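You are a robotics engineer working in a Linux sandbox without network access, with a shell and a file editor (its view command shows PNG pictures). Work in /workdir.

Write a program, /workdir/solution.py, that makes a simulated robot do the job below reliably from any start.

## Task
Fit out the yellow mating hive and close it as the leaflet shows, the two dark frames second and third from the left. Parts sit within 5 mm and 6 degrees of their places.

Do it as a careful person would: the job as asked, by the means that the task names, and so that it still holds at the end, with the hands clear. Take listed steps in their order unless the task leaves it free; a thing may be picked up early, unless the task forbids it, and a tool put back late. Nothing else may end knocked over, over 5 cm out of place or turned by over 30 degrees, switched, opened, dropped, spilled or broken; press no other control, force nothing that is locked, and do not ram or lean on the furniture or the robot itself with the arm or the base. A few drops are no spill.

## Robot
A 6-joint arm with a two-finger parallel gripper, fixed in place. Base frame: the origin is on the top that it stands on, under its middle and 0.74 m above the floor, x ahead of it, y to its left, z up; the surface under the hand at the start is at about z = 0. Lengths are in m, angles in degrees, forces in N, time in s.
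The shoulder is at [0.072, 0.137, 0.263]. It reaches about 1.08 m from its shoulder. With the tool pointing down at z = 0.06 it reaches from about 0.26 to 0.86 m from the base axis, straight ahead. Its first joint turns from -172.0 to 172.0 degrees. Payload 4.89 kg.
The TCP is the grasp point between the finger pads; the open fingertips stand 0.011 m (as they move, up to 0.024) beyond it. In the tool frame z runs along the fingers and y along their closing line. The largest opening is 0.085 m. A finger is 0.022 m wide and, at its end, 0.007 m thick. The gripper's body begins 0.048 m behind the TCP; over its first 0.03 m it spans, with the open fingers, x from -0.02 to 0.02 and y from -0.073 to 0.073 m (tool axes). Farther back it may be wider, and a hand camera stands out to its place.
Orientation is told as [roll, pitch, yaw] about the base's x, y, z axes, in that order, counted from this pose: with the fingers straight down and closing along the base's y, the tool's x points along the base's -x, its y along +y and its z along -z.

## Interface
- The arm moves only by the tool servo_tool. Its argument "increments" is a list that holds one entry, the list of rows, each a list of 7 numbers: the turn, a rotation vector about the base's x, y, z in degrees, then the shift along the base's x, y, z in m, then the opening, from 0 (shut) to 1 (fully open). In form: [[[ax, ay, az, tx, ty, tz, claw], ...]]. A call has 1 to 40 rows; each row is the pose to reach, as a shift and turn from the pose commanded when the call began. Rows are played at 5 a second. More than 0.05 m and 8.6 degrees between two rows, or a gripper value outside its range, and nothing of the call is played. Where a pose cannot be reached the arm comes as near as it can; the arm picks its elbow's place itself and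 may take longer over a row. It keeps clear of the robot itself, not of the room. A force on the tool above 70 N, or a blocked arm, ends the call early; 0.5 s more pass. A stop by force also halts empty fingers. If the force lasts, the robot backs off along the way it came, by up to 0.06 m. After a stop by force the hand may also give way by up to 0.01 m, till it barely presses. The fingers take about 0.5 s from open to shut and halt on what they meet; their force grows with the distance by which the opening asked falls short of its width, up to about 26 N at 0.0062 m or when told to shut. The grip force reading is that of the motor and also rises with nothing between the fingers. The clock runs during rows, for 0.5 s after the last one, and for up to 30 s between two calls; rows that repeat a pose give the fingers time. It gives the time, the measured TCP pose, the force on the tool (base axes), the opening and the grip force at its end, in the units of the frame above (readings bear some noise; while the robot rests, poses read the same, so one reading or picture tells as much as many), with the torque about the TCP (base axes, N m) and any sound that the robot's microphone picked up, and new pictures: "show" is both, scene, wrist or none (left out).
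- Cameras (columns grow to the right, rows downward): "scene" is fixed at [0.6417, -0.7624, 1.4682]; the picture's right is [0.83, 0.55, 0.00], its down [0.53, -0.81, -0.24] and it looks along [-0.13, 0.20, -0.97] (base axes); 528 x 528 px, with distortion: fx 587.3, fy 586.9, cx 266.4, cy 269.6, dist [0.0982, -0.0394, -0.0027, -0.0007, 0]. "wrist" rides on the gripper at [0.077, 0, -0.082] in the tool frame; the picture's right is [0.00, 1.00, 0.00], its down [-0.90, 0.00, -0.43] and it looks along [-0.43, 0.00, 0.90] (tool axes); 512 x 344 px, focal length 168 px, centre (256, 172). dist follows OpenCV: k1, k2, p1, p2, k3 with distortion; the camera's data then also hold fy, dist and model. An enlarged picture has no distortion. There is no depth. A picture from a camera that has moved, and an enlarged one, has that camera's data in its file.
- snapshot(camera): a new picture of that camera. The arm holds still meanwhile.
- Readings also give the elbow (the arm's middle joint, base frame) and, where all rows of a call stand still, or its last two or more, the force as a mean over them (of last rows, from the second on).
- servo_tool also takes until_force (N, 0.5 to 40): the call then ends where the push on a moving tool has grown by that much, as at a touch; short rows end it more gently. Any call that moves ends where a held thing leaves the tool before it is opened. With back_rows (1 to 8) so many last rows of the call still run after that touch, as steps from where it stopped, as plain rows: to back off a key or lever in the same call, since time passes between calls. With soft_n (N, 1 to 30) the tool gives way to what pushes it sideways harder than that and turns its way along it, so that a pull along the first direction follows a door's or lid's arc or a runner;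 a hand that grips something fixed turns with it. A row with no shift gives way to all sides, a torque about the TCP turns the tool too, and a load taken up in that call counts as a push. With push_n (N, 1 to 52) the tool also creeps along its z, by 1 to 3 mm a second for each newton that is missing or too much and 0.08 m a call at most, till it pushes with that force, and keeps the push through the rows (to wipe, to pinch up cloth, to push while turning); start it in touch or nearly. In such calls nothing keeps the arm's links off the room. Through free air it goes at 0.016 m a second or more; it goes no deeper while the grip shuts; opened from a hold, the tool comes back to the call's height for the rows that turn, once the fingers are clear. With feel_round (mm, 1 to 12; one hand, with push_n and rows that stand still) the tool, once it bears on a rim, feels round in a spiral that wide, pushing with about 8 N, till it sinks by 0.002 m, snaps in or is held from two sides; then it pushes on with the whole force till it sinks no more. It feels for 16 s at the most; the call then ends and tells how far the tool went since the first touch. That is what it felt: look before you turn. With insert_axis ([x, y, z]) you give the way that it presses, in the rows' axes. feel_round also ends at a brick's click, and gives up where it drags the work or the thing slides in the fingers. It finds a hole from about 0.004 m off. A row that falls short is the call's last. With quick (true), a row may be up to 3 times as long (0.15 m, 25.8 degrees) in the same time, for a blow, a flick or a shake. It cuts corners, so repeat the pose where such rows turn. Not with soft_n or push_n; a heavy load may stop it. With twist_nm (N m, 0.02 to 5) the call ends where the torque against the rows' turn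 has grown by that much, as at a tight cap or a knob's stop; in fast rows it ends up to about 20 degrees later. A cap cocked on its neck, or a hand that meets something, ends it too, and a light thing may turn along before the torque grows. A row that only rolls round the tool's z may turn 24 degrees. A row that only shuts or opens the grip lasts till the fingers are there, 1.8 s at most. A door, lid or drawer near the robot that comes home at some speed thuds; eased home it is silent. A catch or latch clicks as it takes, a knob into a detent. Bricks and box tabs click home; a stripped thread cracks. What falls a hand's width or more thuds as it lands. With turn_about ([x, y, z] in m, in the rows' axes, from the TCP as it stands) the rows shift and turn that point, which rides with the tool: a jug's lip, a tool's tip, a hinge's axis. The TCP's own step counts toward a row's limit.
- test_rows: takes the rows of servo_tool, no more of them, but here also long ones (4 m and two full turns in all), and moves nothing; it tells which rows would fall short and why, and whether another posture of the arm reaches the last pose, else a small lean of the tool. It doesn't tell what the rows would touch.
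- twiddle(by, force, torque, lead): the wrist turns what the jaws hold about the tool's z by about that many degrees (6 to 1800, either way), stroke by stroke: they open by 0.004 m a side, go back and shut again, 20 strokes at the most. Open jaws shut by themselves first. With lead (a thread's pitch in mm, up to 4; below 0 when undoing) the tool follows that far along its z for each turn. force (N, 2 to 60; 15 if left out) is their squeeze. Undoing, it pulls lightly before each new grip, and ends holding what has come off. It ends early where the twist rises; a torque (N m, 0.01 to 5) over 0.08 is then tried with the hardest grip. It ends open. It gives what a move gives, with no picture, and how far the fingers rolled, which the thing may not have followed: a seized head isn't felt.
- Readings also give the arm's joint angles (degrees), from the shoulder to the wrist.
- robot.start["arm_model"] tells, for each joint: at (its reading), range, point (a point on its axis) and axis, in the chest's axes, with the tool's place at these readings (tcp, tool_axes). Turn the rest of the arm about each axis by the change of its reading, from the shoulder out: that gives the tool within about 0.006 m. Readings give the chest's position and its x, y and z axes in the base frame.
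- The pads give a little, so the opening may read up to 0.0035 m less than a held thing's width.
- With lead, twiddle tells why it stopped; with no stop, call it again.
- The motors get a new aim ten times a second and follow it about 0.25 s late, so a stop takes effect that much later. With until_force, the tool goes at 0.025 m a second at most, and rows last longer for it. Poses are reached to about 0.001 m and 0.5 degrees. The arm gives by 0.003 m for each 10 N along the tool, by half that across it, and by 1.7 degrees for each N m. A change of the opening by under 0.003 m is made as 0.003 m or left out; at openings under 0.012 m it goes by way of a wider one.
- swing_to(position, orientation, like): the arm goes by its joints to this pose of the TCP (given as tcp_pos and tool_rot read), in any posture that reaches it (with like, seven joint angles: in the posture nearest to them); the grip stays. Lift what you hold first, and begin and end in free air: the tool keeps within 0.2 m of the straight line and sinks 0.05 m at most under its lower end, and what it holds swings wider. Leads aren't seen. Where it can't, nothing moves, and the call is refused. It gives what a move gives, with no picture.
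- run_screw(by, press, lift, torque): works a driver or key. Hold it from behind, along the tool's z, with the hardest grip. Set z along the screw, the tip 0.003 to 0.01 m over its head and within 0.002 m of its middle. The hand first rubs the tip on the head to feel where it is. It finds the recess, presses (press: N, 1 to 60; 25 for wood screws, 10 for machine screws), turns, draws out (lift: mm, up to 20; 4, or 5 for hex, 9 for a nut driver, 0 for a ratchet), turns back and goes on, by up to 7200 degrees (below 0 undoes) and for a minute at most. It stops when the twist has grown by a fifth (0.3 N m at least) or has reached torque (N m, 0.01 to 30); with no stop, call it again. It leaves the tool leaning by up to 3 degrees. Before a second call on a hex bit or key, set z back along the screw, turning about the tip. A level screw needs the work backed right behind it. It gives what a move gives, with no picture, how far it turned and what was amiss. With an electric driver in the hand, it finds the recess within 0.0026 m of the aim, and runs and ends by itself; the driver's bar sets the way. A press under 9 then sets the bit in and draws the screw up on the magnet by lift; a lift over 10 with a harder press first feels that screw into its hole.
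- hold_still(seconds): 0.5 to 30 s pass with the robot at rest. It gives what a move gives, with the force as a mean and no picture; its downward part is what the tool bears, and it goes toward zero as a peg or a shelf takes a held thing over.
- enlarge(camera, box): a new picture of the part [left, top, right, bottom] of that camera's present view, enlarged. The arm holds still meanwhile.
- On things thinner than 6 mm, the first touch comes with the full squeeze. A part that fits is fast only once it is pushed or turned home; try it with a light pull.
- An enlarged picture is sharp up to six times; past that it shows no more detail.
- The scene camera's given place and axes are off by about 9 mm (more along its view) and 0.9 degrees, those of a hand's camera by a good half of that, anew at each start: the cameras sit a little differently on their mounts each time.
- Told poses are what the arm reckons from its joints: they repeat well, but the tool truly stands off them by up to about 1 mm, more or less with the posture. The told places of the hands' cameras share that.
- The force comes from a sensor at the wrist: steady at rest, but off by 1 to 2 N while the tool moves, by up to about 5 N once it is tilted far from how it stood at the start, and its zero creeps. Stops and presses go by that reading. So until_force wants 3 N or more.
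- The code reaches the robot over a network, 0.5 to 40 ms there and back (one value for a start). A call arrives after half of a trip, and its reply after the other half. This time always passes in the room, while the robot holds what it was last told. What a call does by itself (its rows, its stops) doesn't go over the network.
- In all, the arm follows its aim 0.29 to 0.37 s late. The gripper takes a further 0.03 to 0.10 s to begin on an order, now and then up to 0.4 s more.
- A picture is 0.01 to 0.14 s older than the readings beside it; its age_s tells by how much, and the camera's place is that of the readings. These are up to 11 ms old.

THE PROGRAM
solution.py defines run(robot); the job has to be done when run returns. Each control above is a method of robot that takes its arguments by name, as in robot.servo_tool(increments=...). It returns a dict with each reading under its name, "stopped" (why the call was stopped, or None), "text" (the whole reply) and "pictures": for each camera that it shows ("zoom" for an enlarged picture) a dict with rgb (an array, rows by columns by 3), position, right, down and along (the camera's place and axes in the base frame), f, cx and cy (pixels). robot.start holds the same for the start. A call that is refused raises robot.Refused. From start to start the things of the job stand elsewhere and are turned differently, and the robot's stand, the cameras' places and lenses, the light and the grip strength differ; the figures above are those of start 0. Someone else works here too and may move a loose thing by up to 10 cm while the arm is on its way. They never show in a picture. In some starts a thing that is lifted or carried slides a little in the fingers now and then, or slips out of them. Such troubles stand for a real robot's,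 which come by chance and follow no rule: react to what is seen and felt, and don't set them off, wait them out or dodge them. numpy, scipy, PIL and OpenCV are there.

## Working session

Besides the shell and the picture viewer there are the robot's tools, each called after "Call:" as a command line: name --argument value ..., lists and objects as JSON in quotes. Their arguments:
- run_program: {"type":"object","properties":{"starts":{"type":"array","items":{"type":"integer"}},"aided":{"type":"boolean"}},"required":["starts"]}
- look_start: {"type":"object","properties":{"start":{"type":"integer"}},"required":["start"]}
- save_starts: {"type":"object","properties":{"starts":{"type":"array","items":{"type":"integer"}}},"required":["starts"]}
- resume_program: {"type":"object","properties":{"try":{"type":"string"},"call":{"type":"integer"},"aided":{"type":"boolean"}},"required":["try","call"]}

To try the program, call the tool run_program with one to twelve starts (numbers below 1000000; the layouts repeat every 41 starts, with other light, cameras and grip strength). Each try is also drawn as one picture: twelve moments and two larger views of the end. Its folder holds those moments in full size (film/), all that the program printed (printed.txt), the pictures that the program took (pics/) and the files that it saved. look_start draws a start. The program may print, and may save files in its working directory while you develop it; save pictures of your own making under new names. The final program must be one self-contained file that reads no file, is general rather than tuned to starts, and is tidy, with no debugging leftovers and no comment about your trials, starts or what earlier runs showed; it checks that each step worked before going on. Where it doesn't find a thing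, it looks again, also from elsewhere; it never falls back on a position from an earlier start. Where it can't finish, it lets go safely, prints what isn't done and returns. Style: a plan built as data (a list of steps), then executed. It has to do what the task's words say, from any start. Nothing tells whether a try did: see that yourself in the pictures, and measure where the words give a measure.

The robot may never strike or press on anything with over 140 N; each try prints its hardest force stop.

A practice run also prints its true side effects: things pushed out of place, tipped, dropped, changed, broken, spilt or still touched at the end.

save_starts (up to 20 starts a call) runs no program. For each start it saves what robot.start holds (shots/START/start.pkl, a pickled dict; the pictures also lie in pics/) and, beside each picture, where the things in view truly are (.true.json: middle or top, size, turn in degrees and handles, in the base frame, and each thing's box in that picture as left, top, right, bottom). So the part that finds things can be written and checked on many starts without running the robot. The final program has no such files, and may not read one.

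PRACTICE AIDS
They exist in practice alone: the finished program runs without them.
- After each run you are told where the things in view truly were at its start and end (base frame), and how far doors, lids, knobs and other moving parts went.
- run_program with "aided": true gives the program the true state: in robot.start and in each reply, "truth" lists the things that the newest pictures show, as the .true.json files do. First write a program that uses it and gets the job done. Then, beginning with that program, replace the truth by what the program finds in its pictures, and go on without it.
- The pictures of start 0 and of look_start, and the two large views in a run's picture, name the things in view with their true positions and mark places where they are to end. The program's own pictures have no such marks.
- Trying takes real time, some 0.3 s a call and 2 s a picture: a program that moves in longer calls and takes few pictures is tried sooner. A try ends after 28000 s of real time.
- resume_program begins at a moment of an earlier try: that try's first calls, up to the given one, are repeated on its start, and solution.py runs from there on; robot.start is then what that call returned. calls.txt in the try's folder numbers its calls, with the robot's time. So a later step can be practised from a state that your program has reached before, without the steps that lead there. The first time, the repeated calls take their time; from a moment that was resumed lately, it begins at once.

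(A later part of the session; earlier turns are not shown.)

```bash
cd /workdir && cat src/e_sight.py src/f_search.py
```

```text
# ---------------------------------------------------------------- matching solids to pictures

class Camera:
    """What is learnt about the wrist camera: how it sits on its mount, and its colour cast."""

    AS_MOUNTED = np.diag(np.array([6 * MM] * 3 + [0.008] * 3) ** -2.0)

    def __init__(self, picture):
        self.size, self.focal = np.array(picture["rgb"].shape[1::-1]), picture["f"]
        self.correction, self.certainty, self.palette = np.zeros(6), self.AS_MOUNTED, None

    def balance(self, views):
        """Learn the colour cast from the table top in these views."""
        ground = np.array([(r * np.cos(a), r * np.sin(a), 0) for r in np.arange(0.3, 0.95, 0.015)
                           for a in np.radians(np.arange(-80, 30, 1.5))])
        samples = [view.sample(view.project(ground)[None], 1)[0, view.frames(view.project(ground))] for view in views]
        self.palette = make_palette(white_balance(np.vstack(samples)))

    def chances(self, rgb, colours):
        """The chance that each pixel shows the colour of that number."""
        code = np.clip(rgb, 0, 255).astype(np.int32) >> 2
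        return self.palette[code[..., 0] << 12 | code[..., 1] << 6 | code[..., 2], colours]


class View:
    """A picture, with the place it was taken from and the hand (and its load) in the foreground."""

    def __init__(self, picture, camera, foreground):
        self.camera, self.foreground, self.rgb = camera, foreground, picture["rgb"]
        self.focal, self.centre = picture["f"], np.array([picture["cx"], picture["cy"]]) - 0.5
        self.size = np.array(self.rgb.shape[1::-1])
        self.mount = shift(*picture["position"])
        axes = np.column_stack([picture[axis] for axis in ("right", "down", "along")])
        self.mount[:3, :3] = Rotation.from_matrix(axes).as_matrix()
        self.blurs = {}

    @property
    def pose(self):
        return self.mount @ twist(self.camera.correction)

    def in_front_of(self, shape):
        return [body for body in self.foreground if body[0] is not shape]

    def project(self, points):
        local = apply(inverse(self.pose), points)
        return self.centre + self.focal * local[..., :2] / np.maximum(local[..., 2:], 1e-4)

    def frames(self, pixels, margin=3):
        return ((pixels > margin) & (pixels < self.size - 1 - margin)).all(-1)

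    @cached_property
    def free_range(self):
        """For blocks of 8 by 8 pixels: how far the view is free of the foreground."""
        columns, rows = np.meshgrid(*(np.arange(0, size, 8) + 3.5 for size in self.size))
        rays = unit(np.column_stack([(np.column_stack([columns.ravel(), rows.ravel()]) - self.centre) / self.focal,
                                     np.ones(rows.size)]))
        eyes = [(shape, inverse(pose) @ self.pose) for shape, pose in self.foreground]
        ranges = np.min([shape.cast(eye[:3, 3], rays @ eye[:3, :3].T)[0] for shape, eye in eyes], axis=0)
        return minimum_filter(ranges.reshape(rows.shape), 3)

    def shows(self, points, pixels):
        blocks = pixels.clip(0, self.size - 1).astype(int) // 8
        ranges = np.linalg.norm(points - self.mount[:3, 3], axis=-1)
        return self.frames(pixels) & (ranges < self.free_range[blocks[..., 1], blocks[..., 0]])

    def sample(self, pixels, blur):
        blur = round(max(blur, 0.6), 1)
        if blur not in self.blurs:
            self.blurs[blur] = cv2.GaussianBlur(self.rgb.astype(np.float32), (0, 0), blur)
        return cv2.remap(self.blurs[blur], pixels.astype(np.float32), None, cv2.INTER_CUBIC,
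                         borderMode=cv2.BORDER_REPLICATE)


def unhidden(points, origin, bodies):
    """Which of the points show from `origin` past the (shape, pose) bodies."""
    free = np.ones(len(points), bool)
    ranges = np.linalg.norm(points - origin, axis=1)
    rays = unit(points - origin)
    for shape, pose in bodies:
        middle = apply(pose, shape.middle) - origin
        near = free & (np.linalg.norm(np.cross(rays, middle), axis=1) < shape.radius)
        if near.any():
            free[near] = shape.cast(apply(inverse(pose), origin), rays[near] @ pose[:3, :3])[0] > ranges[near] - MM
    return free


def visible_edges(view, shape, pose, others):
    origin = view.pose[:3, 3]
    pixel = np.linalg.norm(apply(pose, shape.middle) - origin) / view.focal
    points, across, colours = shape.outline(apply(inverse(pose), origin), max(4 * pixel, shape.radius / 40))
    keep = view.frames(view.project(apply(pose, points)))
    keep[keep] = unhidden(apply(pose, points[keep]), origin, view.in_front_of(shape) + others)
    return points[keep], across[keep], colours[keep]


def seek_edges(view, pixels, normals, colours, width):
    """Along each normal: how far off an edge between the expected colours lies, how sure that is, and how well lit."""
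    step = max(0.5, width / 4)
    offsets = step * np.arange(-14, 15)
    lines = pixels[:, None] + offsets[:, None] * normals[:, None]
    aside = 1.5 * step * normals[:, None, ::-1] * [1, -1]
    profile = sum(view.sample(lines + k * aside, 0.7 * step) for k in (-1, 0, 1)) / 3
    slope = np.linalg.norm(profile[:, 2:] - profile[:, :-2], axis=2)
    before, here, after = slope[:, 2:-4], slope[:, 3:-3], slope[:, 4:-2]
    at = offsets[4:-4] + step * np.clip(0.5 * (before - after) / np.minimum(before - 2 * here + after, -1e-6), -1, 1)
    strength = np.where((here > before) & (here >= after), here ** 2 / (here ** 2 + 7 ** 2), 0)
    reach = int(np.clip(round(2 / step), 2, 4))
    agreement = 1.0
    for side, seen in enumerate((profile[:, 4 - reach:25 - reach], profile[:, 4 + reach:25 + reach])):
        beyond = colours[:, [side]] < 0
        chance = view.camera.chances(seen, np.where(beyond, colours[:, [1 - side]], colours[:, [side]]))
        agreement = agreement * np.where(beyond, 1 - 0.75 * chance, 0.05 + 0.95 * chance)
    weights = strength * agreement * np.exp(-0.5 * (at / width) ** 2)
    light = np.clip((profile[:, 14 - reach:15 + reach].max((1, 2)) - 45) / 70, 0.08, 1)
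    return (weights * at).sum(1) / (weights.sum(1) + 1e-9), weights.max(1), light


Match = namedtuple("Match", "pose quality")


def fit(shape, pose, views, leeway, reach, others=(), pivot=None, calibrate=False):
    """Move the shape till its edges lie on those in the views.

    `leeway` is how far it may be off, in three shifts (mm) and three turns along and about the axes
    of `pivot`; `reach` is how far edges are first looked for. With `calibrate`, the camera's mount
    is fitted too.
    """
    camera, others = views[0].camera, list(others)
    pivot = shift(*apply(pose, shape.middle)) if pivot is None else pivot
    axes, hinge = pivot[:3, :3], apply(inverse(pose), pivot[:3, 3])
    prior = block_diag(np.diag(np.multiply(leeway, [MM] * 3 + [np.radians(1)] * 3) ** -2.0),
                       camera.certainty * (1 if calibrate else 1e10))
    moved = np.zeros(12)
    widths = list(np.geomspace(reach, 0.4 * MM, 2 + int(2.5 * np.log(reach / (0.4 * MM))))) + [0.4 * MM]
    for round_, width in enumerate([reach] + widths):
        if round_ % 3 == 0:
            edges = [visible_edges(view, shape, pose, others) for view in views]
        middle = apply(pose, hinge)
        normal, pull, scores = prior.copy(), -prior @ moved, [np.zeros((0, 2))]
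        for view, (points, across, colours) in zip(views, edges):
            if len(points) < 4:
                continue
            points, across = apply(pose, points), across @ pose[:3, :3].T
            eye = view.pose
            pixel = np.linalg.norm(points - eye[:3, 3], axis=1).mean() / view.focal
            pixels = view.project(points)
            motion = (view.project(points + 1e-5 * across) - pixels) / 1e-5
            tangent = view.project(points + 1e-5 * np.cross(across, unit(points - eye[:3, 3]))) - pixels
            normals = unit(tangent[:, ::-1] * [1, -1])
            gain = (motion * normals).sum(1)
            normals, gain = normals * np.sign(gain)[:, None], np.abs(gain)
            offsets, sure, light = seek_edges(view, pixels, normals, colours, max(width / pixel, 1.2))
            rows = np.hstack([across @ axes, np.cross(points - middle, across) @ axes,
                              -across @ eye[:3, :3], -np.cross(points - eye[:3, 3], across) @ eye[:3, :3]])
            noise = (0.6 * pixel) ** 2 + (0.3 * MM) ** 2 + (0.5 * width) ** 2
            weights = sure / (sure + 0.2) * min(1, 60 / len(points)) / noise
            normal += rows.T @ (rows * weights[:, None])
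            pull += rows.T @ (weights * offsets / gain)
            scores.append(np.column_stack([sure * light, light])[colours[:, 0] != colours[:, 1]])
        step = np.linalg.solve(normal, pull)
        moved += step
        pose = shift(*middle) @ twist(np.concatenate([axes @ step[:3], axes @ step[3:6]])) @ shift(*-middle) @ pose
        if calibrate:
            camera.correction = camera.correction + step[6:]
            camera.certainty = np.linalg.inv(np.linalg.inv(normal)[6:, 6:])
    found, expected = np.vstack(scores).sum(0)
    return Match(pose, found / (expected + 5))


# ---------------------------------------------------------------- searching the table top

def resting(shape, attitude):
    """The pose of a shape in that attitude, with its middle over the origin and its foot at z = 0."""
    middle = apply(attitude, shape.middle)
    return shift(-middle[0], -middle[1], -lowest(shape, attitude)) @ attitude


def template(shape, pose, cell):
    """Weighted points that should show a colour, and points round the outline that should not."""
    count = int(shape.radius / cell) + 3
    grid = np.mgrid[-count:count + 1, -count:count + 1, 2:3].reshape(3, -1).T * [cell, cell, shape.radius]
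    eyes = [shift(*apply(pose, shape.middle)) @ turn("z", azimuth) @ turn("x", lean)
            for azimuth, lean in [(0, 0)] + [(azimuth, 30) for azimuth in range(0, 360, 60)]]
    surface = []
    for eye in eyes:
        local = inverse(pose) @ eye
        reach, face = shape.cast(apply(local, grid), np.tile(-local[:3, 2], (len(grid), 1)))
        hit = np.isfinite(reach)
        points = apply(eye, grid[hit]) - reach[hit, None] * eye[:3, 2]
        surface.append(np.column_stack([points, shape.colours[face[hit]]]))
    top, around = surface[0], apply(eyes[0], grid)[:, :2]
    apart = np.linalg.norm(around[:, None] - top[:, :2], axis=2)
    ring = (apart.min(1) > 1.2 * cell) & (apart.min(1) < 2.6 * cell)
    outside = np.column_stack([around[ring], top[apart[ring].argmin(1), 2:]])
    inside = top[apart[ring].min(0) < 3.7 * cell]
    groups = [np.random.default_rng(0).permutation(group)[:120] for group in (np.vstack(surface), inside, outside)]
    weights = [np.full(len(group), weight / len(group)) for group, weight in zip(groups, (0.5, 0.5, -0.7))]
    return np.vstack(groups)[:, :3], np.vstack(groups)[:, 3].astype(int), np.concatenate(weights)


def colour_slice(views, xs, ys, height, colour):
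    """The chance of a colour at each point of a level plane, as a mean over the views."""
    plane = np.stack(np.broadcast_arrays(xs[:, None], ys, height), axis=-1)
    total, count = 0.0, 0.8
    for view in views:
        pixels = view.project(plane).clip(-9, 9999)
        shows = view.shows(plane, pixels)
        total, count = total + shows * view.camera.chances(view.sample(pixels, 0.7), colour), count + shows
    return (total / count).astype(np.float32)


def search(shape, attitudes, views, centre, span, floors, most):
    """The likeliest poses of a shape that rests at one of the heights `floors`, within `span` of `centre`."""
    cell = np.clip(shape.radius / 13, 0.0025, 0.012)
    inner, margin = int(span / cell), int(shape.radius / cell) + 5
    xs, ys = (middle + cell * np.arange(-inner - margin, inner + margin + 1) for middle in centre[:2])
    plane = lru_cache(None)(lambda level, colour: colour_slice(views, xs, ys, floors[0] + level * 2 * cell, colour))
    layer = lru_cache(32)(lambda level, colour, weight: np.float32(weight) * plane(level, colour))
    stances = [resting(shape, attitude) for attitude in attitudes]
    templates = [(pose, *template(shape, pose, cell)) for pose in stances]
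    found = []
    for (pose, points, colours, weights), floor in itertools.product(templates, floors):
        levels = np.round((points[:, 2] + floor - floors[0]) / (2 * cell))
        layers = list(map(layer, levels, colours, weights))
        yaws = np.arange(0, 360, 8)
        scores = np.zeros((len(yaws), 2 * inner + 1, 2 * inner + 1), np.float32)
        for score, yaw in zip(scores, yaws):
            cells = np.round(apply(turn("z", yaw), points)[:, :2] / cell).astype(int) + margin
            for image, (i, j) in zip(layers, cells):
                score += image[i:i + 2 * inner + 1, j:j + 2 * inner + 1]
        highest = maximum_filter(scores, (7, 9, 9), mode=("wrap", "nearest", "nearest"))
        found += [(scores[k, i, j], shift(xs[i + margin], ys[j + margin], floor) @ turn("z", yaws[k]) @ pose)
                  for k, i, j in np.argwhere((scores == highest) & (scores > 0.06))]
    poses = []
    for _, pose in sorted(found, key=lambda item: -item[0]):
        if len(poses) < most and all(misfit(shape, pose, other) > 1.7 * cell for other in poses):
            poses.append(pose)
    return poses


def misfit(shape, pose, other):
    """How far the shape in one pose sticks out of itself in the other; none for a turn that it is alike in."""
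    return shape.distance(apply(inverse(other) @ pose, shape.corners)).max()


def cover(shape, pose, views, others=()):
    """How far the surface of a shape has its own colours in the views, from 0 to 1."""
    chances = [np.zeros(3)]
    for view in views:
        eye = view.pose[:3, 3]
        aims = np.random.default_rng(0).uniform(shape.low, shape.high, (150, 3))
        rays = unit(aims - apply(inverse(pose), eye))
        reach, face = shape.cast(apply(inverse(pose), eye), rays)
        hit = np.isfinite(reach)
        points, colours = eye + reach[hit, None] * rays[hit] @ pose[:3, :3].T, shape.colours[face[hit]]
        keep = view.frames(view.project(points)) & unhidden(points, eye, view.in_front_of(shape) + list(others))
        if keep.any():
            chances.append(view.camera.chances(view.sample(view.project(points[keep])[None], 0.7)[0], colours[keep]))
    return np.concatenate(chances).mean()
```

```bash
cd /workdir && cat src/g_arm.py src/k_choose.py
```

```text
# ---------------------------------------------------------------- the arm

HUB = np.array([0.06, 0.0, 0.263])
UPPER_ARM, FOREARM, SIDE_STEP, WRIST_STEP, TOOL_LENGTH = 0.425, 0.392, 0.134, 0.1, 0.242
JOINT_LIMITS = np.array([(-165, 165), (-28, 105), (16, 158), (-55, 260), (20, 160), (-170, 170)]).T
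POST_TURN = -95  # beyond this turn of the base, the arm comes near the post on its stand
FELL_SHORT = "out of reach"
DOWN = turn("y", 180)
CAMERA_IN_TOOL = shift(0.077, 0, -0.082) @ turn("y", -25.5) @ turn("z", 90)


def arm_frames(joints):
    """The frames of the shoulder, elbow, wrist, wrist centre and tool."""
    shoulder = shift(*HUB) @ turn("z", joints[0])
    elbow = shoulder @ turn("y", joints[1]) @ shift(z=UPPER_ARM)
    wrist = elbow @ turn("y", joints[2]) @ shift(z=FOREARM) @ turn("y", -joints[3])
    centre = wrist @ shift(WRIST_STEP, SIDE_STEP)
    tool = centre @ turn("x", 90 - joints[4]) @ turn("z", -joints[5]) @ DOWN @ shift(z=TOOL_LENGTH)
    return shoulder, elbow, wrist, centre, tool


def tool_pose(joints):
    return arm_frames(joints)[-1]


def joints_for(tool):
    """The joint angles that give this pose of the tool, or None."""
    centre = tool[:3, 3] - TOOL_LENGTH * tool[:3, 2] - HUB
    radius = np.hypot(*centre[:2])
    if radius < SIDE_STEP + 0.05:
        return None
    base = heading(centre) - np.degrees(np.arcsin(SIDE_STEP / radius))
    axes = turn("z", -base) @ tool @ DOWN
    pitch, lean, roll = np.arctan2(axes[0, 2], axes[2, 2]), -np.arcsin(axes[1, 2]), np.arctan2(axes[1, 0], axes[1, 1])
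    out = np.sqrt(radius ** 2 - SIDE_STEP ** 2) - WRIST_STEP * np.cos(pitch)
    up = centre[2] + WRIST_STEP * np.sin(pitch)
    bend = np.arccos(np.clip((out ** 2 + up ** 2 - UPPER_ARM ** 2 - FOREARM ** 2) / (2 * UPPER_ARM * FOREARM), -1, 1))
    lift = np.arctan2(out, up) - np.arctan2(FOREARM * np.sin(bend), UPPER_ARM + FOREARM * np.cos(bend))
    joints = np.array([base, *np.degrees([lift, bend, lift + bend - pitch, np.pi / 2 - lean, -roll])])
    return joints if ((joints > JOINT_LIMITS[0]) & (joints < JOINT_LIMITS[1])).all() else None


def limbs(joints):
    """The arm as capsules (end, end, radius): shoulder, upper arm, elbow, forearm (two) and wrist (three)."""
    shoulder, elbow, wrist, centre, tool = arm_frames(joints)
    forearm = elbow @ turn("y", joints[2])
    ends = [(shoulder, (0, 0.06, 0), shoulder, (0, 0.158, 0), 0.064),
            (shoulder, (0, 0.138, 0), elbow, (0, 0.138, 0), 0.062),
            (elbow, (0, 0.138, 0), elbow, (0, 0.007, 0), 0.082),
            (elbow, (0, 0.007, 0), wrist, (0, 0.007, 0), 0.05),
            (forearm, (0, 0.007, FOREARM - 0.1), forearm, (0, 0.007, FOREARM - 0.035), 0.074),
            (wrist, (0, -0.035, 0), wrist, (0, 0.15, 0), 0.048),
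            (centre, (-0.12, 0, 0), centre, (0.02, 0, 0), 0.05),
            (tool, (0, 0, -0.27), tool, (0, 0, -0.17), 0.05)]
    return [(apply(a, at_a), apply(b, at_b), radius) for a, at_a, b, at_b, radius in ends]


def upright(joints):
    """Joint angles with the same turn of base and wrist, and the hand high over the table."""
    return np.array([joints[0], 0, 80, 80, 90, joints[5]])


def raised(joints, carried, height):
    """Joint angles at which the hand and its load are at least that high: straight up, where the arm reaches."""
    tool = tool_pose(joints)
    lack = max(0.0, height - min(lowest(shape, tool @ pose) for shape, pose in carried))
    above = joints_for(shift(z=lack) @ tool)
    if above is not None and np.abs(above - joints).max() < 60:
        return above
    return joints - np.array([0, 1, 0, 1, 0, 0]) * np.degrees(lack / np.hypot(*(tool[:2, 3] - HUB[:2])))


def climb(joints, carried, height):
    return [joints] + [raised(joints, carried, level) for level in np.arange(height, 0, -0.04)[::-1]]


def capsule_gap(points, start, end, radius):
    run = end - start
    along = np.clip((points - start) @ run / (run @ run), 0, 1)
    return np.sqrt(((points - start - along[:, None] * run) ** 2).sum(1).min()) - radius


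class Room:
    """The (shape, pose) bodies that are to be kept clear of, with the table and the robot's stand."""

    ENOUGH = 0.03

    def __init__(self, bodies):
        self.bodies, self.sweeps = list(bodies) + FIXTURES, {}
        self.wires = [apply(pose, shape.wire) for shape, pose in self.bodies]
        self.lows, self.highs = (np.array([end(wire, axis=0) for wire in self.wires]) for end in (np.min, np.max))

    def near(self, points, reach):
        return np.flatnonzero(((points.min(0) - reach < self.highs) & (points.max(0) + reach > self.lows)).all(1))

    def gap_to(self, shape, pose, enough=ENOUGH, table=True):
        corners = apply(pose, shape.corners)
        gaps = [gap(shape, pose, *self.bodies[i], enough) for i in self.near(corners, enough)]
        return min(gaps + [enough] + [corners[:, 2].min()] * table)

    def gap_to_arm(self, joints, carried=()):
        """The clearance of the limbs beyond the shoulder from the bodies, each other and what the wrist carries."""
        tool, capsules = tool_pose(joints), limbs(joints)
        least = min(self.ENOUGH, capsule_gap(np.linspace(*capsules[-2][:2], 8), *capsules[1]) - 0.057)
        for number, (start, end, radius) in enumerate(capsules[1:]):
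            wires = [self.wires[i] for i in self.near(np.array([start, end]), radius + self.ENOUGH)
                     if number > 0 or self.bodies[i][0] is not STAND]
            wires += [apply(tool @ pose, shape.wire[::3]) for shape, pose in carried if number in (0, 2)]
            gaps = [capsule_gap(wire, start, end, radius) for wire in wires]
            least = min(least, min(start[2], end[2]) - radius, *gaps)
        return least

    def gap_to_shoulder(self, base):
        if base not in self.sweeps:
            shoulder = limbs([base, 0, 90, 90, 90, 0])[0]
            self.sweeps[base] = min([self.ENOUGH] + [capsule_gap(wire, *shoulder) for wire in self.wires[:-1]])
        return self.sweeps[base]

    def lets_turn(self, start, goal):
        """Whether the base can turn from one angle to the other without its shoulder sweeping anything."""
        least = min(-0.007, self.gap_to_shoulder(round(start)) - 0.0005)
        bases = np.linspace(start, goal, int(abs(goal - start) / 4) + 2)
        return all(self.gap_to_shoulder(round(base)) > least for base in bases)

    def clearance(self, joints, carried):
        """The clearance of the whole robot; that of the big limbs counts threefold."""
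        tool = tool_pose(joints)
        return min(3 * self.gap_to_arm(joints, carried), *(self.gap_to(shape, tool @ pose) for shape, pose in carried))

    def route(self, start, goal, carried):
        """Joint angles to pass through on a free way from start to goal, or None. Long ways pass over the parts."""
        short = np.linalg.norm((tool_pose(start) - tool_pose(goal))[:3, 3]) < 0.06
        halves = [[climb(end, carried, height) for end in (start, goal)]
                  for height in (0.0, 0.125, 0.15, 0.19, 0.24, 0.31) if height or short]
        halves += [[climb(end, carried, height) + [upright(end)] for end in (start, goal)] for height in (0.0, 0.15)]
        if min(start[0], goal[0]) < POST_TURN:
            halves += [[half + [[max(half[-1][0], POST_TURN), *half[-1][1:]]] for half in pair] for pair in halves]
        ways = [up + down[::-1] for up, down in halves]
        at_ends = min(self.clearance(end, carried) for end in (start, goal))
        for margin in (min(0.02, at_ends - 0.003), min(0.008, at_ends - 0.005)):
            for way in ways if self.lets_turn(start[0], goal[0]) else ():
                legs = [np.linspace(a, b, int(np.ceil(np.abs(b - a).max() / 3)) + 1)[1:]
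                        for a, b in itertools.pairwise(np.array(way))]
                steps = np.vstack([start, *legs])
                if all(self.clearance(joints, carried) > margin for joints in steps):
                    return steps
        return None


class Arm:
    """Moves the robot and keeps its latest readings."""

    def __init__(self, robot):
        self.robot, self.opening = robot, FULL_OPENING
        self.note(robot.start)

    def call(self, control, **arguments):
        try:
            return getattr(self.robot, control)(**arguments)
        except self.robot.Refused as refusal:
            raise Trouble(f"the robot refused a call ({refusal})") from refusal

    def note(self, reply):
        self.reply, self.width = reply, reply["grip_width"]
        self.pose = shift(*reply["tcp_pos"])
        self.pose[:3, :3] = Rotation.from_euler("xyz", reply["tool_rot"], degrees=True).as_matrix() @ DOWN[:3, :3]
        self.joints = np.delete(reply["joint angles"], 2)
        return reply.get("stopped")

    def play(self, poses, **guards):
        """Pass through the poses, one a row. Tells why the robot stopped on the way, if it did."""
        origin, rows = self.pose, []
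        for number, pose in enumerate(poses, 1):
            rows.append([*rotation_between(origin, pose), *(pose - origin)[:3, 3], self.opening / FULL_OPENING])
            if len(rows) == 40 or np.linalg.norm(rows[-1][:3]) > 150 or number == len(poses):
                stopped = self.note(self.call("servo_tool", increments=[np.array(rows).tolist()], **guards))
                if stopped:
                    return stopped
                if FELL_SHORT in self.reply["text"] and np.linalg.norm((self.pose - pose)[:3, 3]) > 0.003:
                    return FELL_SHORT
                origin, rows = pose, []
        return None

    def follow(self, poses, speed, **guards):
        """Go along a chain of poses, easing in and out."""
        poses = [self.pose] + list(poses)
        lengths = [max(np.linalg.norm((b - a)[:3, 3]), np.linalg.norm(rotation_between(a, b)) / 200, 1e-6)
                   for a, b in zip(poses, poses[1:])]
        marks = np.concatenate([[0], np.cumsum(lengths)])
        count = int(marks[-1] / (speed * 0.2)) + (3 if speed > 0.03 else 1)
        paces = np.minimum(np.minimum(np.arange(1, count + 1), np.arange(count, 0, -1)), 3 if speed > 0.03 else 1)
        at = np.minimum(marks[-1] * np.cumsum(paces) / paces.sum(), marks[-1])
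        rows = np.tile(np.eye(4), (count, 1, 1))
        rows[:, :3, :3] = Slerp(marks, Rotation.from_matrix(np.array(poses)[:, :3, :3]))(at).as_matrix()
        rows[:, :3, 3] = np.column_stack([np.interp(at, marks, np.array(poses)[:, axis, 3]) for axis in range(3)])
        return self.play([*rows, rows[-1]], **guards)

    def move(self, pose, speed=0.08, **guards):
        return self.follow([pose], speed, **guards)

    def swing(self, steps, speed=0.17):
        """Pass through these joint angles. Tells whether the arm reached them all."""
        stopped = self.follow([tool_pose(joints) for joints in steps[1:]] or [self.pose], speed)
        if stopped not in (None, FELL_SHORT):
            raise Trouble(f"the arm was stopped on its way ({stopped})")
        return not stopped

    def set_fingers(self, opening):
        self.opening = float(np.clip(opening, 0, FULL_OPENING))
        return self.play([self.pose] * 3)

    def straighten_wrist(self):
        """Bring the wrist to the posture that joints_for plans with, in short swings that leave the base alone."""
        if self.joints[4] > 0:
            return
        for joints in np.linspace(self.joints, joints_for(self.pose), 6)[1:]:
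            pose = tool_pose(joints)
            orientation = Rotation.from_matrix((pose @ DOWN)[:3, :3]).as_euler("xyz", degrees=True)
            self.note(self.call("swing_to", position=pose[:3, 3].tolist(), orientation=orientation.tolist(),
                                like=np.insert(joints, 2, 0).tolist()))


# ---------------------------------------------------------------- choosing grips and places

STAND_OFF, LET_GO, DROP_COST, LEAN = 0.065, 0.0045, 300, 26
Transfer = namedtuple("Transfer", "cost grip opening rise spot drop")


class Spot(namedtuple("Spot", "base pose way fall cant", defaults=(0, 0))):
    """A place for a part in the frame of the `base` thing, or on the table.

    `way` leads there, in mm from it. To make room for the hand, the part may be let go `fall` mm above
    its place, or go in canted about y and right itself when it is let go.
    """

    @property
    def frame(self):
        return np.eye(4) if self.base is None else self.base.pose

    @property
    def goal(self):
        return self.frame @ self.pose

    def poses(self, drop=0.0):
        """The poses that the part is carried through."""
        foot = shift(*self.pose[:3, 3])
        canted = foot @ turn("y", self.cant) @ inverse(foot) @ self.pose
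        return [self.frame @ shift(*np.multiply(offset, MM)) @ canted for offset in (*self.way, (0, 0, drop / MM))]


def at(x, y, z, yaw=0):
    return shift(x * MM, y * MM, z * MM) @ turn("z", yaw)


def tightness(clearance):
    return 0.5 * max(0.0, 0.007 / clearance - 1) if clearance > 0.0008 else np.inf


def slant_cost(tool):
    return (angle_between(tool[:3, 2], -UP) / 40) ** 1.5


def points_down(pose, grip):
    return pose[2, :3] @ grip.pose[:3, 2] < -0.05


def backed_off(tool):
    return [tool @ shift(z=-distance) for distance in (0, 0.008, 0.02, 0.04, STAND_OFF)]


def hand_gap(room, opening, tools):
    return min(room.gap_to(hand(opening), tool, 0.007) for tool in tools)


def within_reach(bench, room, tools):
    joints = [joints_for(tool) for tool in tools]
    return (all(angles is not None for angles in joints) and np.ptp(joints, axis=0).max() < 90
            and all(room.gap_to_arm(angles, [(hand(0.04), np.eye(4))]) > 0.002 for angles in joints)
            and room.lets_turn(bench.arm.joints[0], joints[0][0]))


def fits_round(shape, grip, opening):
    """Whether the fingers, this far open, get to their place without touching the part."""
    return all(gap(hand(opening), tool, shape, np.eye(4), 0.002) > 0.0007 for tool in backed_off(grip.pose)[:4])


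def pick_cost(bench, room, shape, pose, grip, rise):
    """What it costs to take a part with this grip, and how far to open for it."""
    tool = pose @ grip.pose
    lifted = [shift(z=rise * share) @ tool for share in (0, 0.3, 1)]
    if not (within_reach(bench, room, [tool, backed_off(tool)[-1], lifted[-1]])
            and fits_round(shape, grip, grip.width + 0.003)):
        return np.inf, None
    shut = hand_gap(room, grip.width, lifted)
    options = []
    for play in (0.012, 0.007, 0.004, 0.0025) if shut > 0.0008 else ():
        opening = grip.width + 2 * play
        if fits_round(shape, grip, opening):
            options.append((tightness(min(shut, hand_gap(room, opening, backed_off(tool)))) + tightness(play), opening))
            if options[-1][0] == 0:
                break
    return min(options, default=(np.inf, None))


def place_cost(bench, room, grip, spot):
    """What it costs to set a part down with this grip, and how far above its place to let go."""
    tools = [pose @ grip.pose for pose in spot.poses()]
    if not within_reach(bench, room, [tools[-1], tools[0], backed_off(tools[-1])[-1]]):
        return np.inf, None
    options = []
    for drop in MM * np.arange(0, spot.fall + 1, 2):
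        if options and min(options)[0] < DROP_COST * drop:
            break
        tools = [pose @ grip.pose for pose in spot.poses(drop)]
        way = [*tools, *(shift(z=height) @ tools[-1] for height in (0.01, 0.025))]
        clearance = min(hand_gap(room, grip.width, way),
                        hand_gap(room, grip.width + LET_GO, backed_off(tools[-1])) + 0.002)
        options.append((tightness(clearance) + DROP_COST * drop, drop))
    return min(options)


def best_transfer(bench, thing, pose, spots, without=(), limit=12.0):
    """The cheapest way to carry a thing from a pose to one of the spots with one grip, or None."""
    room = Room(bench.bodies(thing, *without))
    rise = next((rise for rise in (0.03, 0.06) if thing.name not in HANGING
                 and room.gap_to(thing.shape, shift(z=rise) @ pose) > 0.012), 0.11)
    spots = [spot._replace(pose=twin) for spot in spots for twin in thing.twins(spot.pose)]
    spots = [(spot, spot.goal) for spot in spots]
    options = []
    for number, grip in enumerate(thing.kind.grips):
        start = joints_for(pose @ grip.pose) if points_down(pose, grip) else None
        for spot, goal in spots if start is not None else ():
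            tool = goal @ grip.pose
            end = joints_for(tool) if points_down(goal, grip) else None
            if end is not None:
                cost = grip.cost + slant_cost(pose @ grip.pose) + slant_cost(tool) + np.abs(end - start).max() / 500
                cost += sum(angle_between(pose[:3, :3] @ grip.pose[:3, 2], way) < 6 for way in thing.tried_grips)
                options.append((cost + max(abs(start[5]), abs(end[5]), 140) / 30 - 140 / 30, number, spot))
    best, picks = None, {}
    for cost, number, spot in sorted(options, key=lambda option: option[0]):
        grip = thing.kind.grips[number]
        if cost > limit:
            break
        if number not in picks:
            picks[number] = pick_cost(bench, room, thing.shape, pose, grip, rise)
        if cost + picks[number][0] < limit:
            placing, drop = place_cost(bench, room, grip, spot)
            if cost + picks[number][0] + placing < limit:
                best = Transfer(cost + picks[number][0] + placing, grip, picks[number][1], rise, spot, drop)
                limit = 0.8 * best.cost - 0.1
    return best


def ground_heights(bodies, points):
    """The height of what lies topmost at each of the points (x, y)."""
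    sky = np.column_stack([points, np.ones(len(points))])
    depths = [shape.cast(apply(inverse(pose), sky), np.tile(-pose[2, :3], (len(sky), 1)))[0] for shape, pose in bodies]
    return np.maximum(0, 1 - np.min(depths, axis=0))


def free_spots(bench, thing, attitudes=UPRIGHT, count=4):
    """Places on the table or a board with room all round, the roomiest and handiest first."""
    bodies = bench.bodies(thing)
    table = Delaunay(np.vstack([apply(pose, shape.corners)[:, :2] for shape, pose in bodies]))
    grid = np.mgrid[-0.2:1.1:0.02, -0.8:0.8:0.02].transpose(1, 2, 0)
    heights = ground_heights(bodies + FIXTURES, grid.reshape(-1, 2)).reshape(grid.shape[:2])
    heights[table.find_simplex(grid) < 0] = 1
    stances = [resting(thing.shape, attitude) for attitude in attitudes]
    footprint = max(np.linalg.norm(apply(stance, thing.shape.corners)[:, :2], axis=1).max() for stance in stances)
    flat = sum(0.02 * distance_transform_edt(np.abs(heights - level) < 0.004) for level in (0.0, 0.008))
    room = 0.02 * distance_transform_edt(heights < 0.012)
    score = np.where(flat > footprint + 0.015, np.minimum(room - footprint, 0.08), -1)
    score = score - 0.1 * np.abs(np.linalg.norm(grid - HUB[:2], axis=2) - 0.55)
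    yaws = range(0, 360 // thing.kind.turns if attitudes is UPRIGHT else 360, 45)
    spots = []
    for _ in range(count):
        i, j = np.unravel_index(score.argmax(), score.shape)
        if score[i, j] > -0.5:
            spots += [Spot(None, shift(*grid[i, j], heights[i, j]) @ turn("z", yaw) @ stance, [(0, 0, 25)], 2)
                      for stance in stances for yaw in yaws]
        score[max(0, i - 4):i + 5, max(0, j - 4):j + 5] = -1
    return spots


def leaning_spots(bench, thing):
    """Places where a frame leans against the roof, which waits on the table till the end."""
    roof, room, spots = bench.first("roof").pose, Room(bench.bodies(thing)), []
    stance = turn("y", LEAN) @ shift(-thing.shape.solids[1][:, 0].max())
    for side, reach, offsets in ((90, 71.5, (0, -70, 70)), (-90, 71.5, (0, -70, 70)), (0, 134, (0,)), (180, 134, (0,))):
        for offset in offsets:
            edge = roof @ turn("z", side) @ at(-reach, offset, 47)
            edge = shift(*edge[:3, 3]) @ turn("z", heading(edge[:3, 0]))
            height = edge[2, 3] - ground_heights(room.bodies, apply(edge, [(-0.028, 0, 0)])[:, :2])[0]
            pose = edge @ shift(-height * np.tan(np.radians(LEAN)) - MM, 0, -height) @ stance
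            if height > 0.035 and room.gap_to(thing.shape, edge @ at(-4, 0, 4) @ inverse(edge) @ pose) > 0.002:
                spots.append(Spot(None, pose, [(*(-12 * edge[:2, 0]), 30), (*(-2 * edge[:2, 0]), 8)], 2))
    return spots


def rests(bench, thing):
    """Places to set a part down at, in order to take it with another grip."""
    if thing.name in HANGING:
        room = Room(bench.bodies(thing, bench.first("frame rack")))
        homes = [other.home for other in bench.things if other.name == thing.name and other.home is not None]
        return ([Spot(None, home, [(0, 0, 100)], 4) for home in homes if room.gap_to(thing.shape, home) > 0.004]
                + leaning_spots(bench, thing))
    if thing.shape is SLIDE:
        hooked_on_walls = [Spot(bench.hive, at(75, y, SPACER_Z - 34.3, yaw), [(0, away, 46), (0, 0, 12)])
                           for y, yaw, away in ((68.4, 0, 4), (-68.4, 180, -4), (46.1, 180, -4), (-46.1, 0, 4))]
        return hooked_on_walls + free_spots(bench, thing, thing.kind.lying[:1], 2)
    return free_spots(bench, thing)


def next_transfer(bench, thing, spot):
    """What to carry next, and how, to get the thing to the spot.

    That is the thing itself, straight there or by way of a rest; else what blocks it; else the thing to an open place.
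    """
    best = best_transfer(bench, thing, thing.pose, [spot])
    cost = best.cost if best else 20
    for rest in rests(bench, thing) if cost > 7 else ():
        second = best_transfer(bench, thing, rest.goal, [spot], limit=min(10, cost - 2))
        first = second and best_transfer(bench, thing, thing.pose, [rest], limit=min(12, cost - second.cost - 1))
        if first:
            best, cost = first, first.cost + second.cost
            if cost < 9:
                break
    if best:
        return thing, best
    places = thing.middle, spot.goal[:3, 3]
    loose = [other for other in bench.loose() if other is not thing]
    nearest = sorted(loose, key=lambda other: other.shape.distance(apply(inverse(other.pose), places)).min())[:3]
    for count, other in enumerate(nearest, 1):
        if best_transfer(bench, thing, thing.pose, [spot, *rests(bench, thing)[:8]], nearest[:count]):
            aside = best_transfer(bench, other, other.pose, rests(bench, other))
            if aside:
                return other, aside
    for attitudes in (thing.kind.lying, (thing.pose,)):
        best = best_transfer(bench, thing, thing.pose, free_spots(bench, thing, attitudes, 2))
        if best:
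            return thing, best
    raise Trouble(f"no way was found to take the {thing.name}")
```

Call:
run_program --starts '[123,136,137,138,146,147]' --aided true

```text
start 123: the program ran to its end; ended at 904 s after 341 calls; force stops 0; side effects: none; picture: runs/039_start123/film.png
truly, at the start (base frame, m): mating hive body middle [0.46, -0.33, 0.059], turned 0.0 degrees; pale wax frame middle [0.035, -0.322, 0.06], turned -5.0 degrees; dark comb frame middle [0.215, -0.337, 0.06], turned -5.0 degrees; dark comb frame middle [0.08, -0.326, 0.06], turned -5.0 degrees; pale wax frame middle [0.17, -0.334, 0.06], turned -5.0 degrees; pale wax frame middle [0.26, -0.341, 0.06], turned -5.0 degrees; bee candy block middle [0.842, -0.551, 0.053], turned 50.0 degrees; bee candy block middle [0.85, -0.267, 0.053], turned 89.0 degrees; entrance slide middle [0.859, -0.48, 0.014], turned 33.0 degrees; hive feeder middle [0.665, -0.348, 0.056], turned -157.0 degrees; queen excluder middle [0.125, -0.33, 0.057], turned -5.0 degrees; crown board middle [0.643, -0.524, 0.019], turned -161.0 degrees; queen cage middle [0.745, -0.295, 0.037], turned 34.0 degrees; feed hole cork middle [0.915, -0.357, 0.019], turned 179.0 degrees; hive roof middle [0.132, -0.506, 0.039], turned -5.0 degrees; mating hive leaflet middle [0.421, 0.024, 0.133], turned -12.0 degrees
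truly, at the end (base frame, m): mating hive body middle [0.461, -0.33, 0.059], turned 0.0 degrees; pale wax frame middle [0.488, -0.311, 0.068], turned 0.0 degrees; dark comb frame middle [0.395, -0.312, 0.068], turned 0.0 degrees; dark comb frame middle [0.426, -0.311, 0.068], turned 0.0 degrees; pale wax frame middle [0.457, -0.311, 0.068], turned 0.0 degrees; pale wax frame middle [0.365, -0.311, 0.068], turned 0.0 degrees; entrance slide middle [0.426, -0.39, 0.039], turned 0.0 degrees; queen excluder middle [0.518, -0.313, 0.065], turned 0.0 degrees; crown board middle [0.462, -0.312, 0.124], turned 0.0 degrees; queen cage middle [0.411, -0.311, 0.106], turned 25.0 degrees; feed hole cork middle [0.552, -0.312, 0.124], turned 116.0 degrees; hive roof middle [0.461, -0.311, 0.131], turned 0.0 degrees
ALL DONE
calls 341 pics 116 robot s 904 real s 1667

start 136: the program ran to its end; ended at 867 s after 324 calls; force stops 0; side effects: none; picture: runs/039_start136/film.png
truly, at the start (base frame, m): mating hive body middle [0.691, -0.029, 0.059], turned 137.0 degrees; pale wax frame middle [0.278, -0.258, 0.06], turned 46.0 degrees; dark comb frame middle [0.402, -0.128, 0.06], turned 46.0 degrees; dark comb frame middle [0.309, -0.226, 0.06], turned 46.0 degrees; pale wax frame middle [0.371, -0.161, 0.06], turned 46.0 degrees; pale wax frame middle [0.433, -0.095, 0.06], turned 46.0 degrees; bee candy block middle [0.766, 0.273, 0.053], turned 45.0 degrees; bee candy block middle [0.714, 0.263, 0.053], turned 35.0 degrees; entrance slide middle [0.86, 0.283, 0.014], turned -45.0 degrees; hive feeder middle [0.787, 0.166, 0.056], turned -144.0 degrees; queen excluder middle [0.34, -0.193, 0.057], turned 46.0 degrees; crown board middle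 [0.998, 0.2, 0.019], turned 35.0 degrees; queen cage middle [0.831, 0.232, 0.037], turned 88.0 degrees; feed hole cork middle [0.882, 0.406, 0.019], turned 90.0 degrees; hive roof middle [0.547, -0.247, 0.039], turned 55.0 degrees; mating hive leaflet middle [0.316, 0.328, 0.133], turned 43.0 degrees
truly, at the end (base frame, m): mating hive body middle [0.69, -0.027, 0.059], turned 137.0 degrees; pale wax frame middle [0.659, -0.021, 0.068], turned 138.0 degrees; dark comb frame middle [0.725, -0.087, 0.068], turned 137.0 degrees; dark comb frame middle [0.703, -0.065, 0.068], turned 137.0 degrees; pale wax frame middle [0.748, -0.107, 0.068], turned 137.0 degrees; pale wax frame middle [0.681, -0.044, 0.068], turned 137.0 degrees; entrance slide middle [0.756, -0.007, 0.038], turned 137.0 degrees; queen excluder middle [0.636, -0.002, 0.065], turned 137.0 degrees; crown board middle [0.677, -0.041, 0.124], turned 137.0 degrees; queen cage middle [0.714, -0.075, 0.106], turned 88.0 degrees; feed hole cork middle [0.611, 0.02, 0.124], turned 116.0 degrees; hive roof middle [0.676, -0.041, 0.131], turned 137.0 degrees
ALL DONE
calls 324 pics 114 robot s 867 real s 1634

start 137: the program ran to its end; ended at 966 s after 375 calls; force stops 0; side effects: none; picture: runs/039_start137/film.png
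truly, at the start (base frame, m): mating hive body middle [0.565, 0.021, 0.059], turned -119.0 degrees; pale wax frame middle [0.265, -0.287, 0.06], turned 44.0 degrees; dark comb frame middle [0.396, -0.162, 0.06], turned 44.0 degrees; dark comb frame middle [0.298, -0.256, 0.06], turned 44.0 degrees; pale wax frame middle [0.363, -0.194, 0.06], turned 44.0 degrees; pale wax frame middle [0.428, -0.131, 0.06], turned 44.0 degrees; bee candy block middle [0.731, 0.238, 0.053], turned 45.0 degrees; bee candy block middle [0.827, 0.152, 0.053], turned -136.0 degrees; entrance slide middle [0.818, 0.32, 0.014], turned 140.0 degrees; hive feeder middle [0.707, 0.163, 0.056], turned 45.0 degrees; queen excluder middle [0.331, -0.225, 0.057], turned 44.0 degrees; crown board middle [0.914, 0.111, 0.019], turned 45.0 degrees; queen cage middle [0.798, 0.238, 0.037], turned -23.0 degrees; feed hole cork middle [0.61, 0.282, 0.011], turned -1.0 degrees; hive roof middle [0.458, -0.361, 0.039], turned 44.0 degrees; mating hive leaflet middle [0.324, 0.274, 0.133], turned 36.0 degrees
truly, at the end (base frame, m): mating hive body middle [0.565, 0.021, 0.059], turned -118.0 degrees; pale wax frame middle [0.569, -0.012, 0.068], turned 62.0 degrees; dark comb frame middle [0.613, 0.07, 0.068], turned 62.0 degrees; dark comb frame middle [0.599, 0.043, 0.068], turned 62.0 degrees; pale wax frame middle [0.583, 0.016, 0.068], turned 62.0 degrees; pale wax frame middle [0.628, 0.097, 0.068], turned 62.0 degrees; queen excluder middle [0.554, -0.038, 0.065], turned 62.0 degrees; crown board middle [0.582, 0.012, 0.124], turned -118.0 degrees; queen cage middle [0.607, 0.056, 0.106], turned -70.0 degrees; feed hole cork middle [0.539, -0.066, 0.124], turned -76.0 degrees; hive roof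 middle [0.581, 0.011, 0.131], turned 61.0 degrees
Trying again: the pale frame did not come up.
ALL DONE
calls 375 pics 127 robot s 966 real s 1722

start 138: the program ran to its end; ended at 938 s after 359 calls; force stops 0; side effects: none; picture: runs/039_start138/film.png
truly, at the start (base frame, m): mating hive body middle [0.646, 0.009, 0.059], turned -116.0 degrees; pale wax frame middle [0.264, -0.229, 0.06], turned 47.0 degrees; dark comb frame middle [0.386, -0.097, 0.06], turned 47.0 degrees; dark comb frame middle [0.295, -0.196, 0.06], turned 47.0 degrees; pale wax frame middle [0.356, -0.13, 0.06], turned 47.0 degrees; pale wax frame middle [0.417, -0.063, 0.06], turned 47.0 degrees; bee candy block middle [0.817, 0.218, 0.053], turned -97.0 degrees; bee candy block middle [0.8, 0.316, 0.053], turned 46.0 degrees; entrance slide middle [0.794, 0.415, 0.009], turned -148.0 degrees; hive feeder middle [0.728, 0.205, 0.056], turned 24.0 degrees; queen excluder middle [0.325, -0.163, 0.057], turned 47.0 degrees; crown board middle [0.914, 0.182, 0.019], turned 45.0 degrees; queen cage middle [0.655, 0.281, 0.037], turned -55.0 degrees; feed hole cork middle [0.649, 0.386, 0.011], turned 67.0 degrees; hive roof middle [0.469, -0.265, 0.039], turned 47.0 degrees; mating hive leaflet middle [0.288, 0.357, 0.133], turned 41.0 degrees
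truly, at the end (base frame, m): mating hive body middle [0.646, 0.01, 0.059], turned -116.0 degrees; pale wax frame middle [0.651, -0.023, 0.068], turned -116.0 degrees; dark comb frame middle [0.692, 0.061, 0.068], turned 64.0 degrees; dark comb frame middle [0.679, 0.034, 0.068], turned 64.0 degrees; pale wax frame middle [0.665, 0.006, 0.068], turned 64.0 degrees; pale wax frame middle [0.706, 0.089, 0.068], turned 64.0 degrees; entrance slide middle [0.608, 0.067, 0.039], turned -116.0 degrees; queen excluder middle [0.637, -0.049, 0.065], turned 64.0 degrees; crown board middle [0.664, 0.002, 0.124], turned -116.0 degrees; queen cage middle [0.687, 0.048, 0.106], turned -90.0 degrees; feed hole cork middle [0.624, -0.079, 0.124], turned -14.0 degrees; hive roof middle [0.663, 0.001, 0.131], turned 64.0 degrees
Trying again: the dark frame did not come up.
ALL DONE
calls 359 pics 125 robot s 938 real s 1711

start 146: the program ran to its end; ended at 1486 s after 489 calls; force stops 0; side effects: nuc frame3 on the floor; picture: runs/039_start146/film.png
truly, at the start (base frame, m): mating hive body middle [0.637, -0.046, 0.059], turned -49.0 degrees; pale wax frame middle [0.254, -0.28, 0.06], turned 44.0 degrees; dark comb frame middle [0.382, -0.153, 0.06], turned 44.0 degrees; dark comb frame middle [0.286, -0.248, 0.06], turned 44.0 degrees; pale wax frame middle [0.35, -0.185, 0.06], turned 44.0 degrees; pale wax frame middle [0.414, -0.122, 0.06], turned 44.0 degrees; bee candy block middle [0.68, 0.198, 0.053], turned 14.0 degrees; bee candy block middle [0.85, 0.266, 0.053], turned 56.0 degrees; entrance slide middle [0.886, 0.221, 0.025], turned -54.0 degrees; hive feeder middle [0.742, 0.117, 0.056], turned -133.0 degrees; queen excluder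 middle [0.318, -0.216, 0.057], turned 44.0 degrees; crown board middle [0.913, 0.102, 0.019], turned 44.0 degrees; queen cage middle [0.844, 0.158, 0.037], turned 55.0 degrees; feed hole cork middle [0.906, 0.391, 0.011], turned 66.0 degrees; hive roof middle [0.391, -0.389, 0.039], turned -122.0 degrees; feeder board middle [0.845, 0.173, 0.027], turned 44.0 degrees
truly, at the end (base frame, m): mating hive body middle [0.637, -0.047, 0.059], turned -49.0 degrees; pale wax frame middle [0.254, -0.279, 0.06], turned 44.0 degrees; dark comb frame middle [0.609, 0.017, 0.068], turned 131.0 degrees; dark comb frame middle [0.629, -0.008, 0.068], turned 130.0 degrees; pale wax frame middle [1.33, -0.059, -0.696], turned 116.0 degrees; pale wax frame middle [0.415, -0.121, 0.06], turned 44.0 degrees; bee candy block middle [0.69, -0.119, 0.063], turned -49.0 degrees; bee candy block middle [0.73, -0.085, 0.063], turned -49.0 degrees; entrance slide middle [0.569, -0.059, 0.039], turned -49.0 degrees; hive feeder middle [0.709, -0.102, 0.062], turned 130.0 degrees; queen excluder middle [0.687, -0.077, 0.065], turned 130.0 degrees; crown board middle [0.913, 0.102, 0.019], turned 44.0 degrees; queen cage middle [0.844, 0.158, 0.037], turned 55.0 degrees; feed hole cork middle [0.906, 0.391, 0.011], turned 66.0 degrees; hive roof middle [0.391, -0.388, 0.039], turned -123.0 degrees
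Trying again: the arm was stopped on its way (stopped in row 21: the held thing left the tool; the commanded pose is now the measured one).
Trying again: the dark frame did not come up.
Trying again: the arm was stopped on its way (stopped in row 17: the held thing left the tool; the commanded pose is now the measured one).
Trying again: the fingers missed the pale frame.
Trying again: no way was found to take the pale frame.
Trying again: no way was found to take the pale frame.
Trying again: no way was found to take the pale frame.
Stopped: no way was found to take the pale frame. Not done: hang a pale frame first from the left; hang a pale frame fourth from the left; hang a pale frame fifth from the left; lay the crown board on, its big hole over the feeder; put the cork in the big hole; hang the queen cage in the small hole; put the roof on.
calls 489 pics 186 robot s 1486 real s 2727

start 147: the program ran to its end; ended at 1018 s after 396 calls; force stops 0; side effects: none; picture: runs/039_start147/film.png
truly, at the start (base frame, m): mating hive body middle [0.612, 0.039, 0.059], turned 145.0 degrees; pale wax frame middle [0.261, -0.217, 0.06], turned 47.0 degrees; dark comb frame middle [0.383, -0.085, 0.06], turned 47.0 degrees; dark comb frame middle [0.292, -0.184, 0.06], turned 47.0 degrees; pale wax frame middle [0.353, -0.118, 0.06], turned 47.0 degrees; pale wax frame middle [0.413, -0.052, 0.06], turned 47.0 degrees; bee candy block middle [0.829, 0.321, 0.053], turned -39.0 degrees; bee candy block middle [0.706, 0.313, 0.053], turned -159.0 degrees; entrance slide middle [0.855, 0.281, 0.032], turned 39.0 degrees; hive feeder middle [0.689, 0.24, 0.056], turned 39.0 degrees; queen excluder middle [0.322, -0.151, 0.057], turned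 47.0 degrees; crown board middle [0.917, 0.184, 0.019], turned -156.0 degrees; queen cage middle [0.78, 0.399, 0.037], turned -156.0 degrees; feed hole cork middle [0.832, 0.404, 0.019], turned -47.0 degrees; hive roof middle [0.444, -0.266, 0.039], turned 46.0 degrees; frame board middle [0.403, -0.196, 0.049], turned 47.0 degrees
truly, at the end (base frame, m): mating hive body middle [0.61, 0.039, 0.059], turned 145.0 degrees; entrance slide middle [0.674, 0.067, 0.039], turned 145.0 degrees; crown board middle [0.601, 0.024, 0.124], turned 145.0 degrees; queen cage middle [0.642, -0.005, 0.106], turned 176.0 degrees; feed hole cork middle [0.528, 0.076, 0.124], turned -134.0 degrees; hive roof middle [0.601, 0.024, 0.131], turned 145.0 degrees
Trying again: the arm was stopped on its way (stopped in row 5: the held thing left the tool; the commanded pose is now the measured one).
Trying again: the hand met something on its way to the roof.
ALL DONE
calls 396 pics 143 robot s 1018 real s 1861
```

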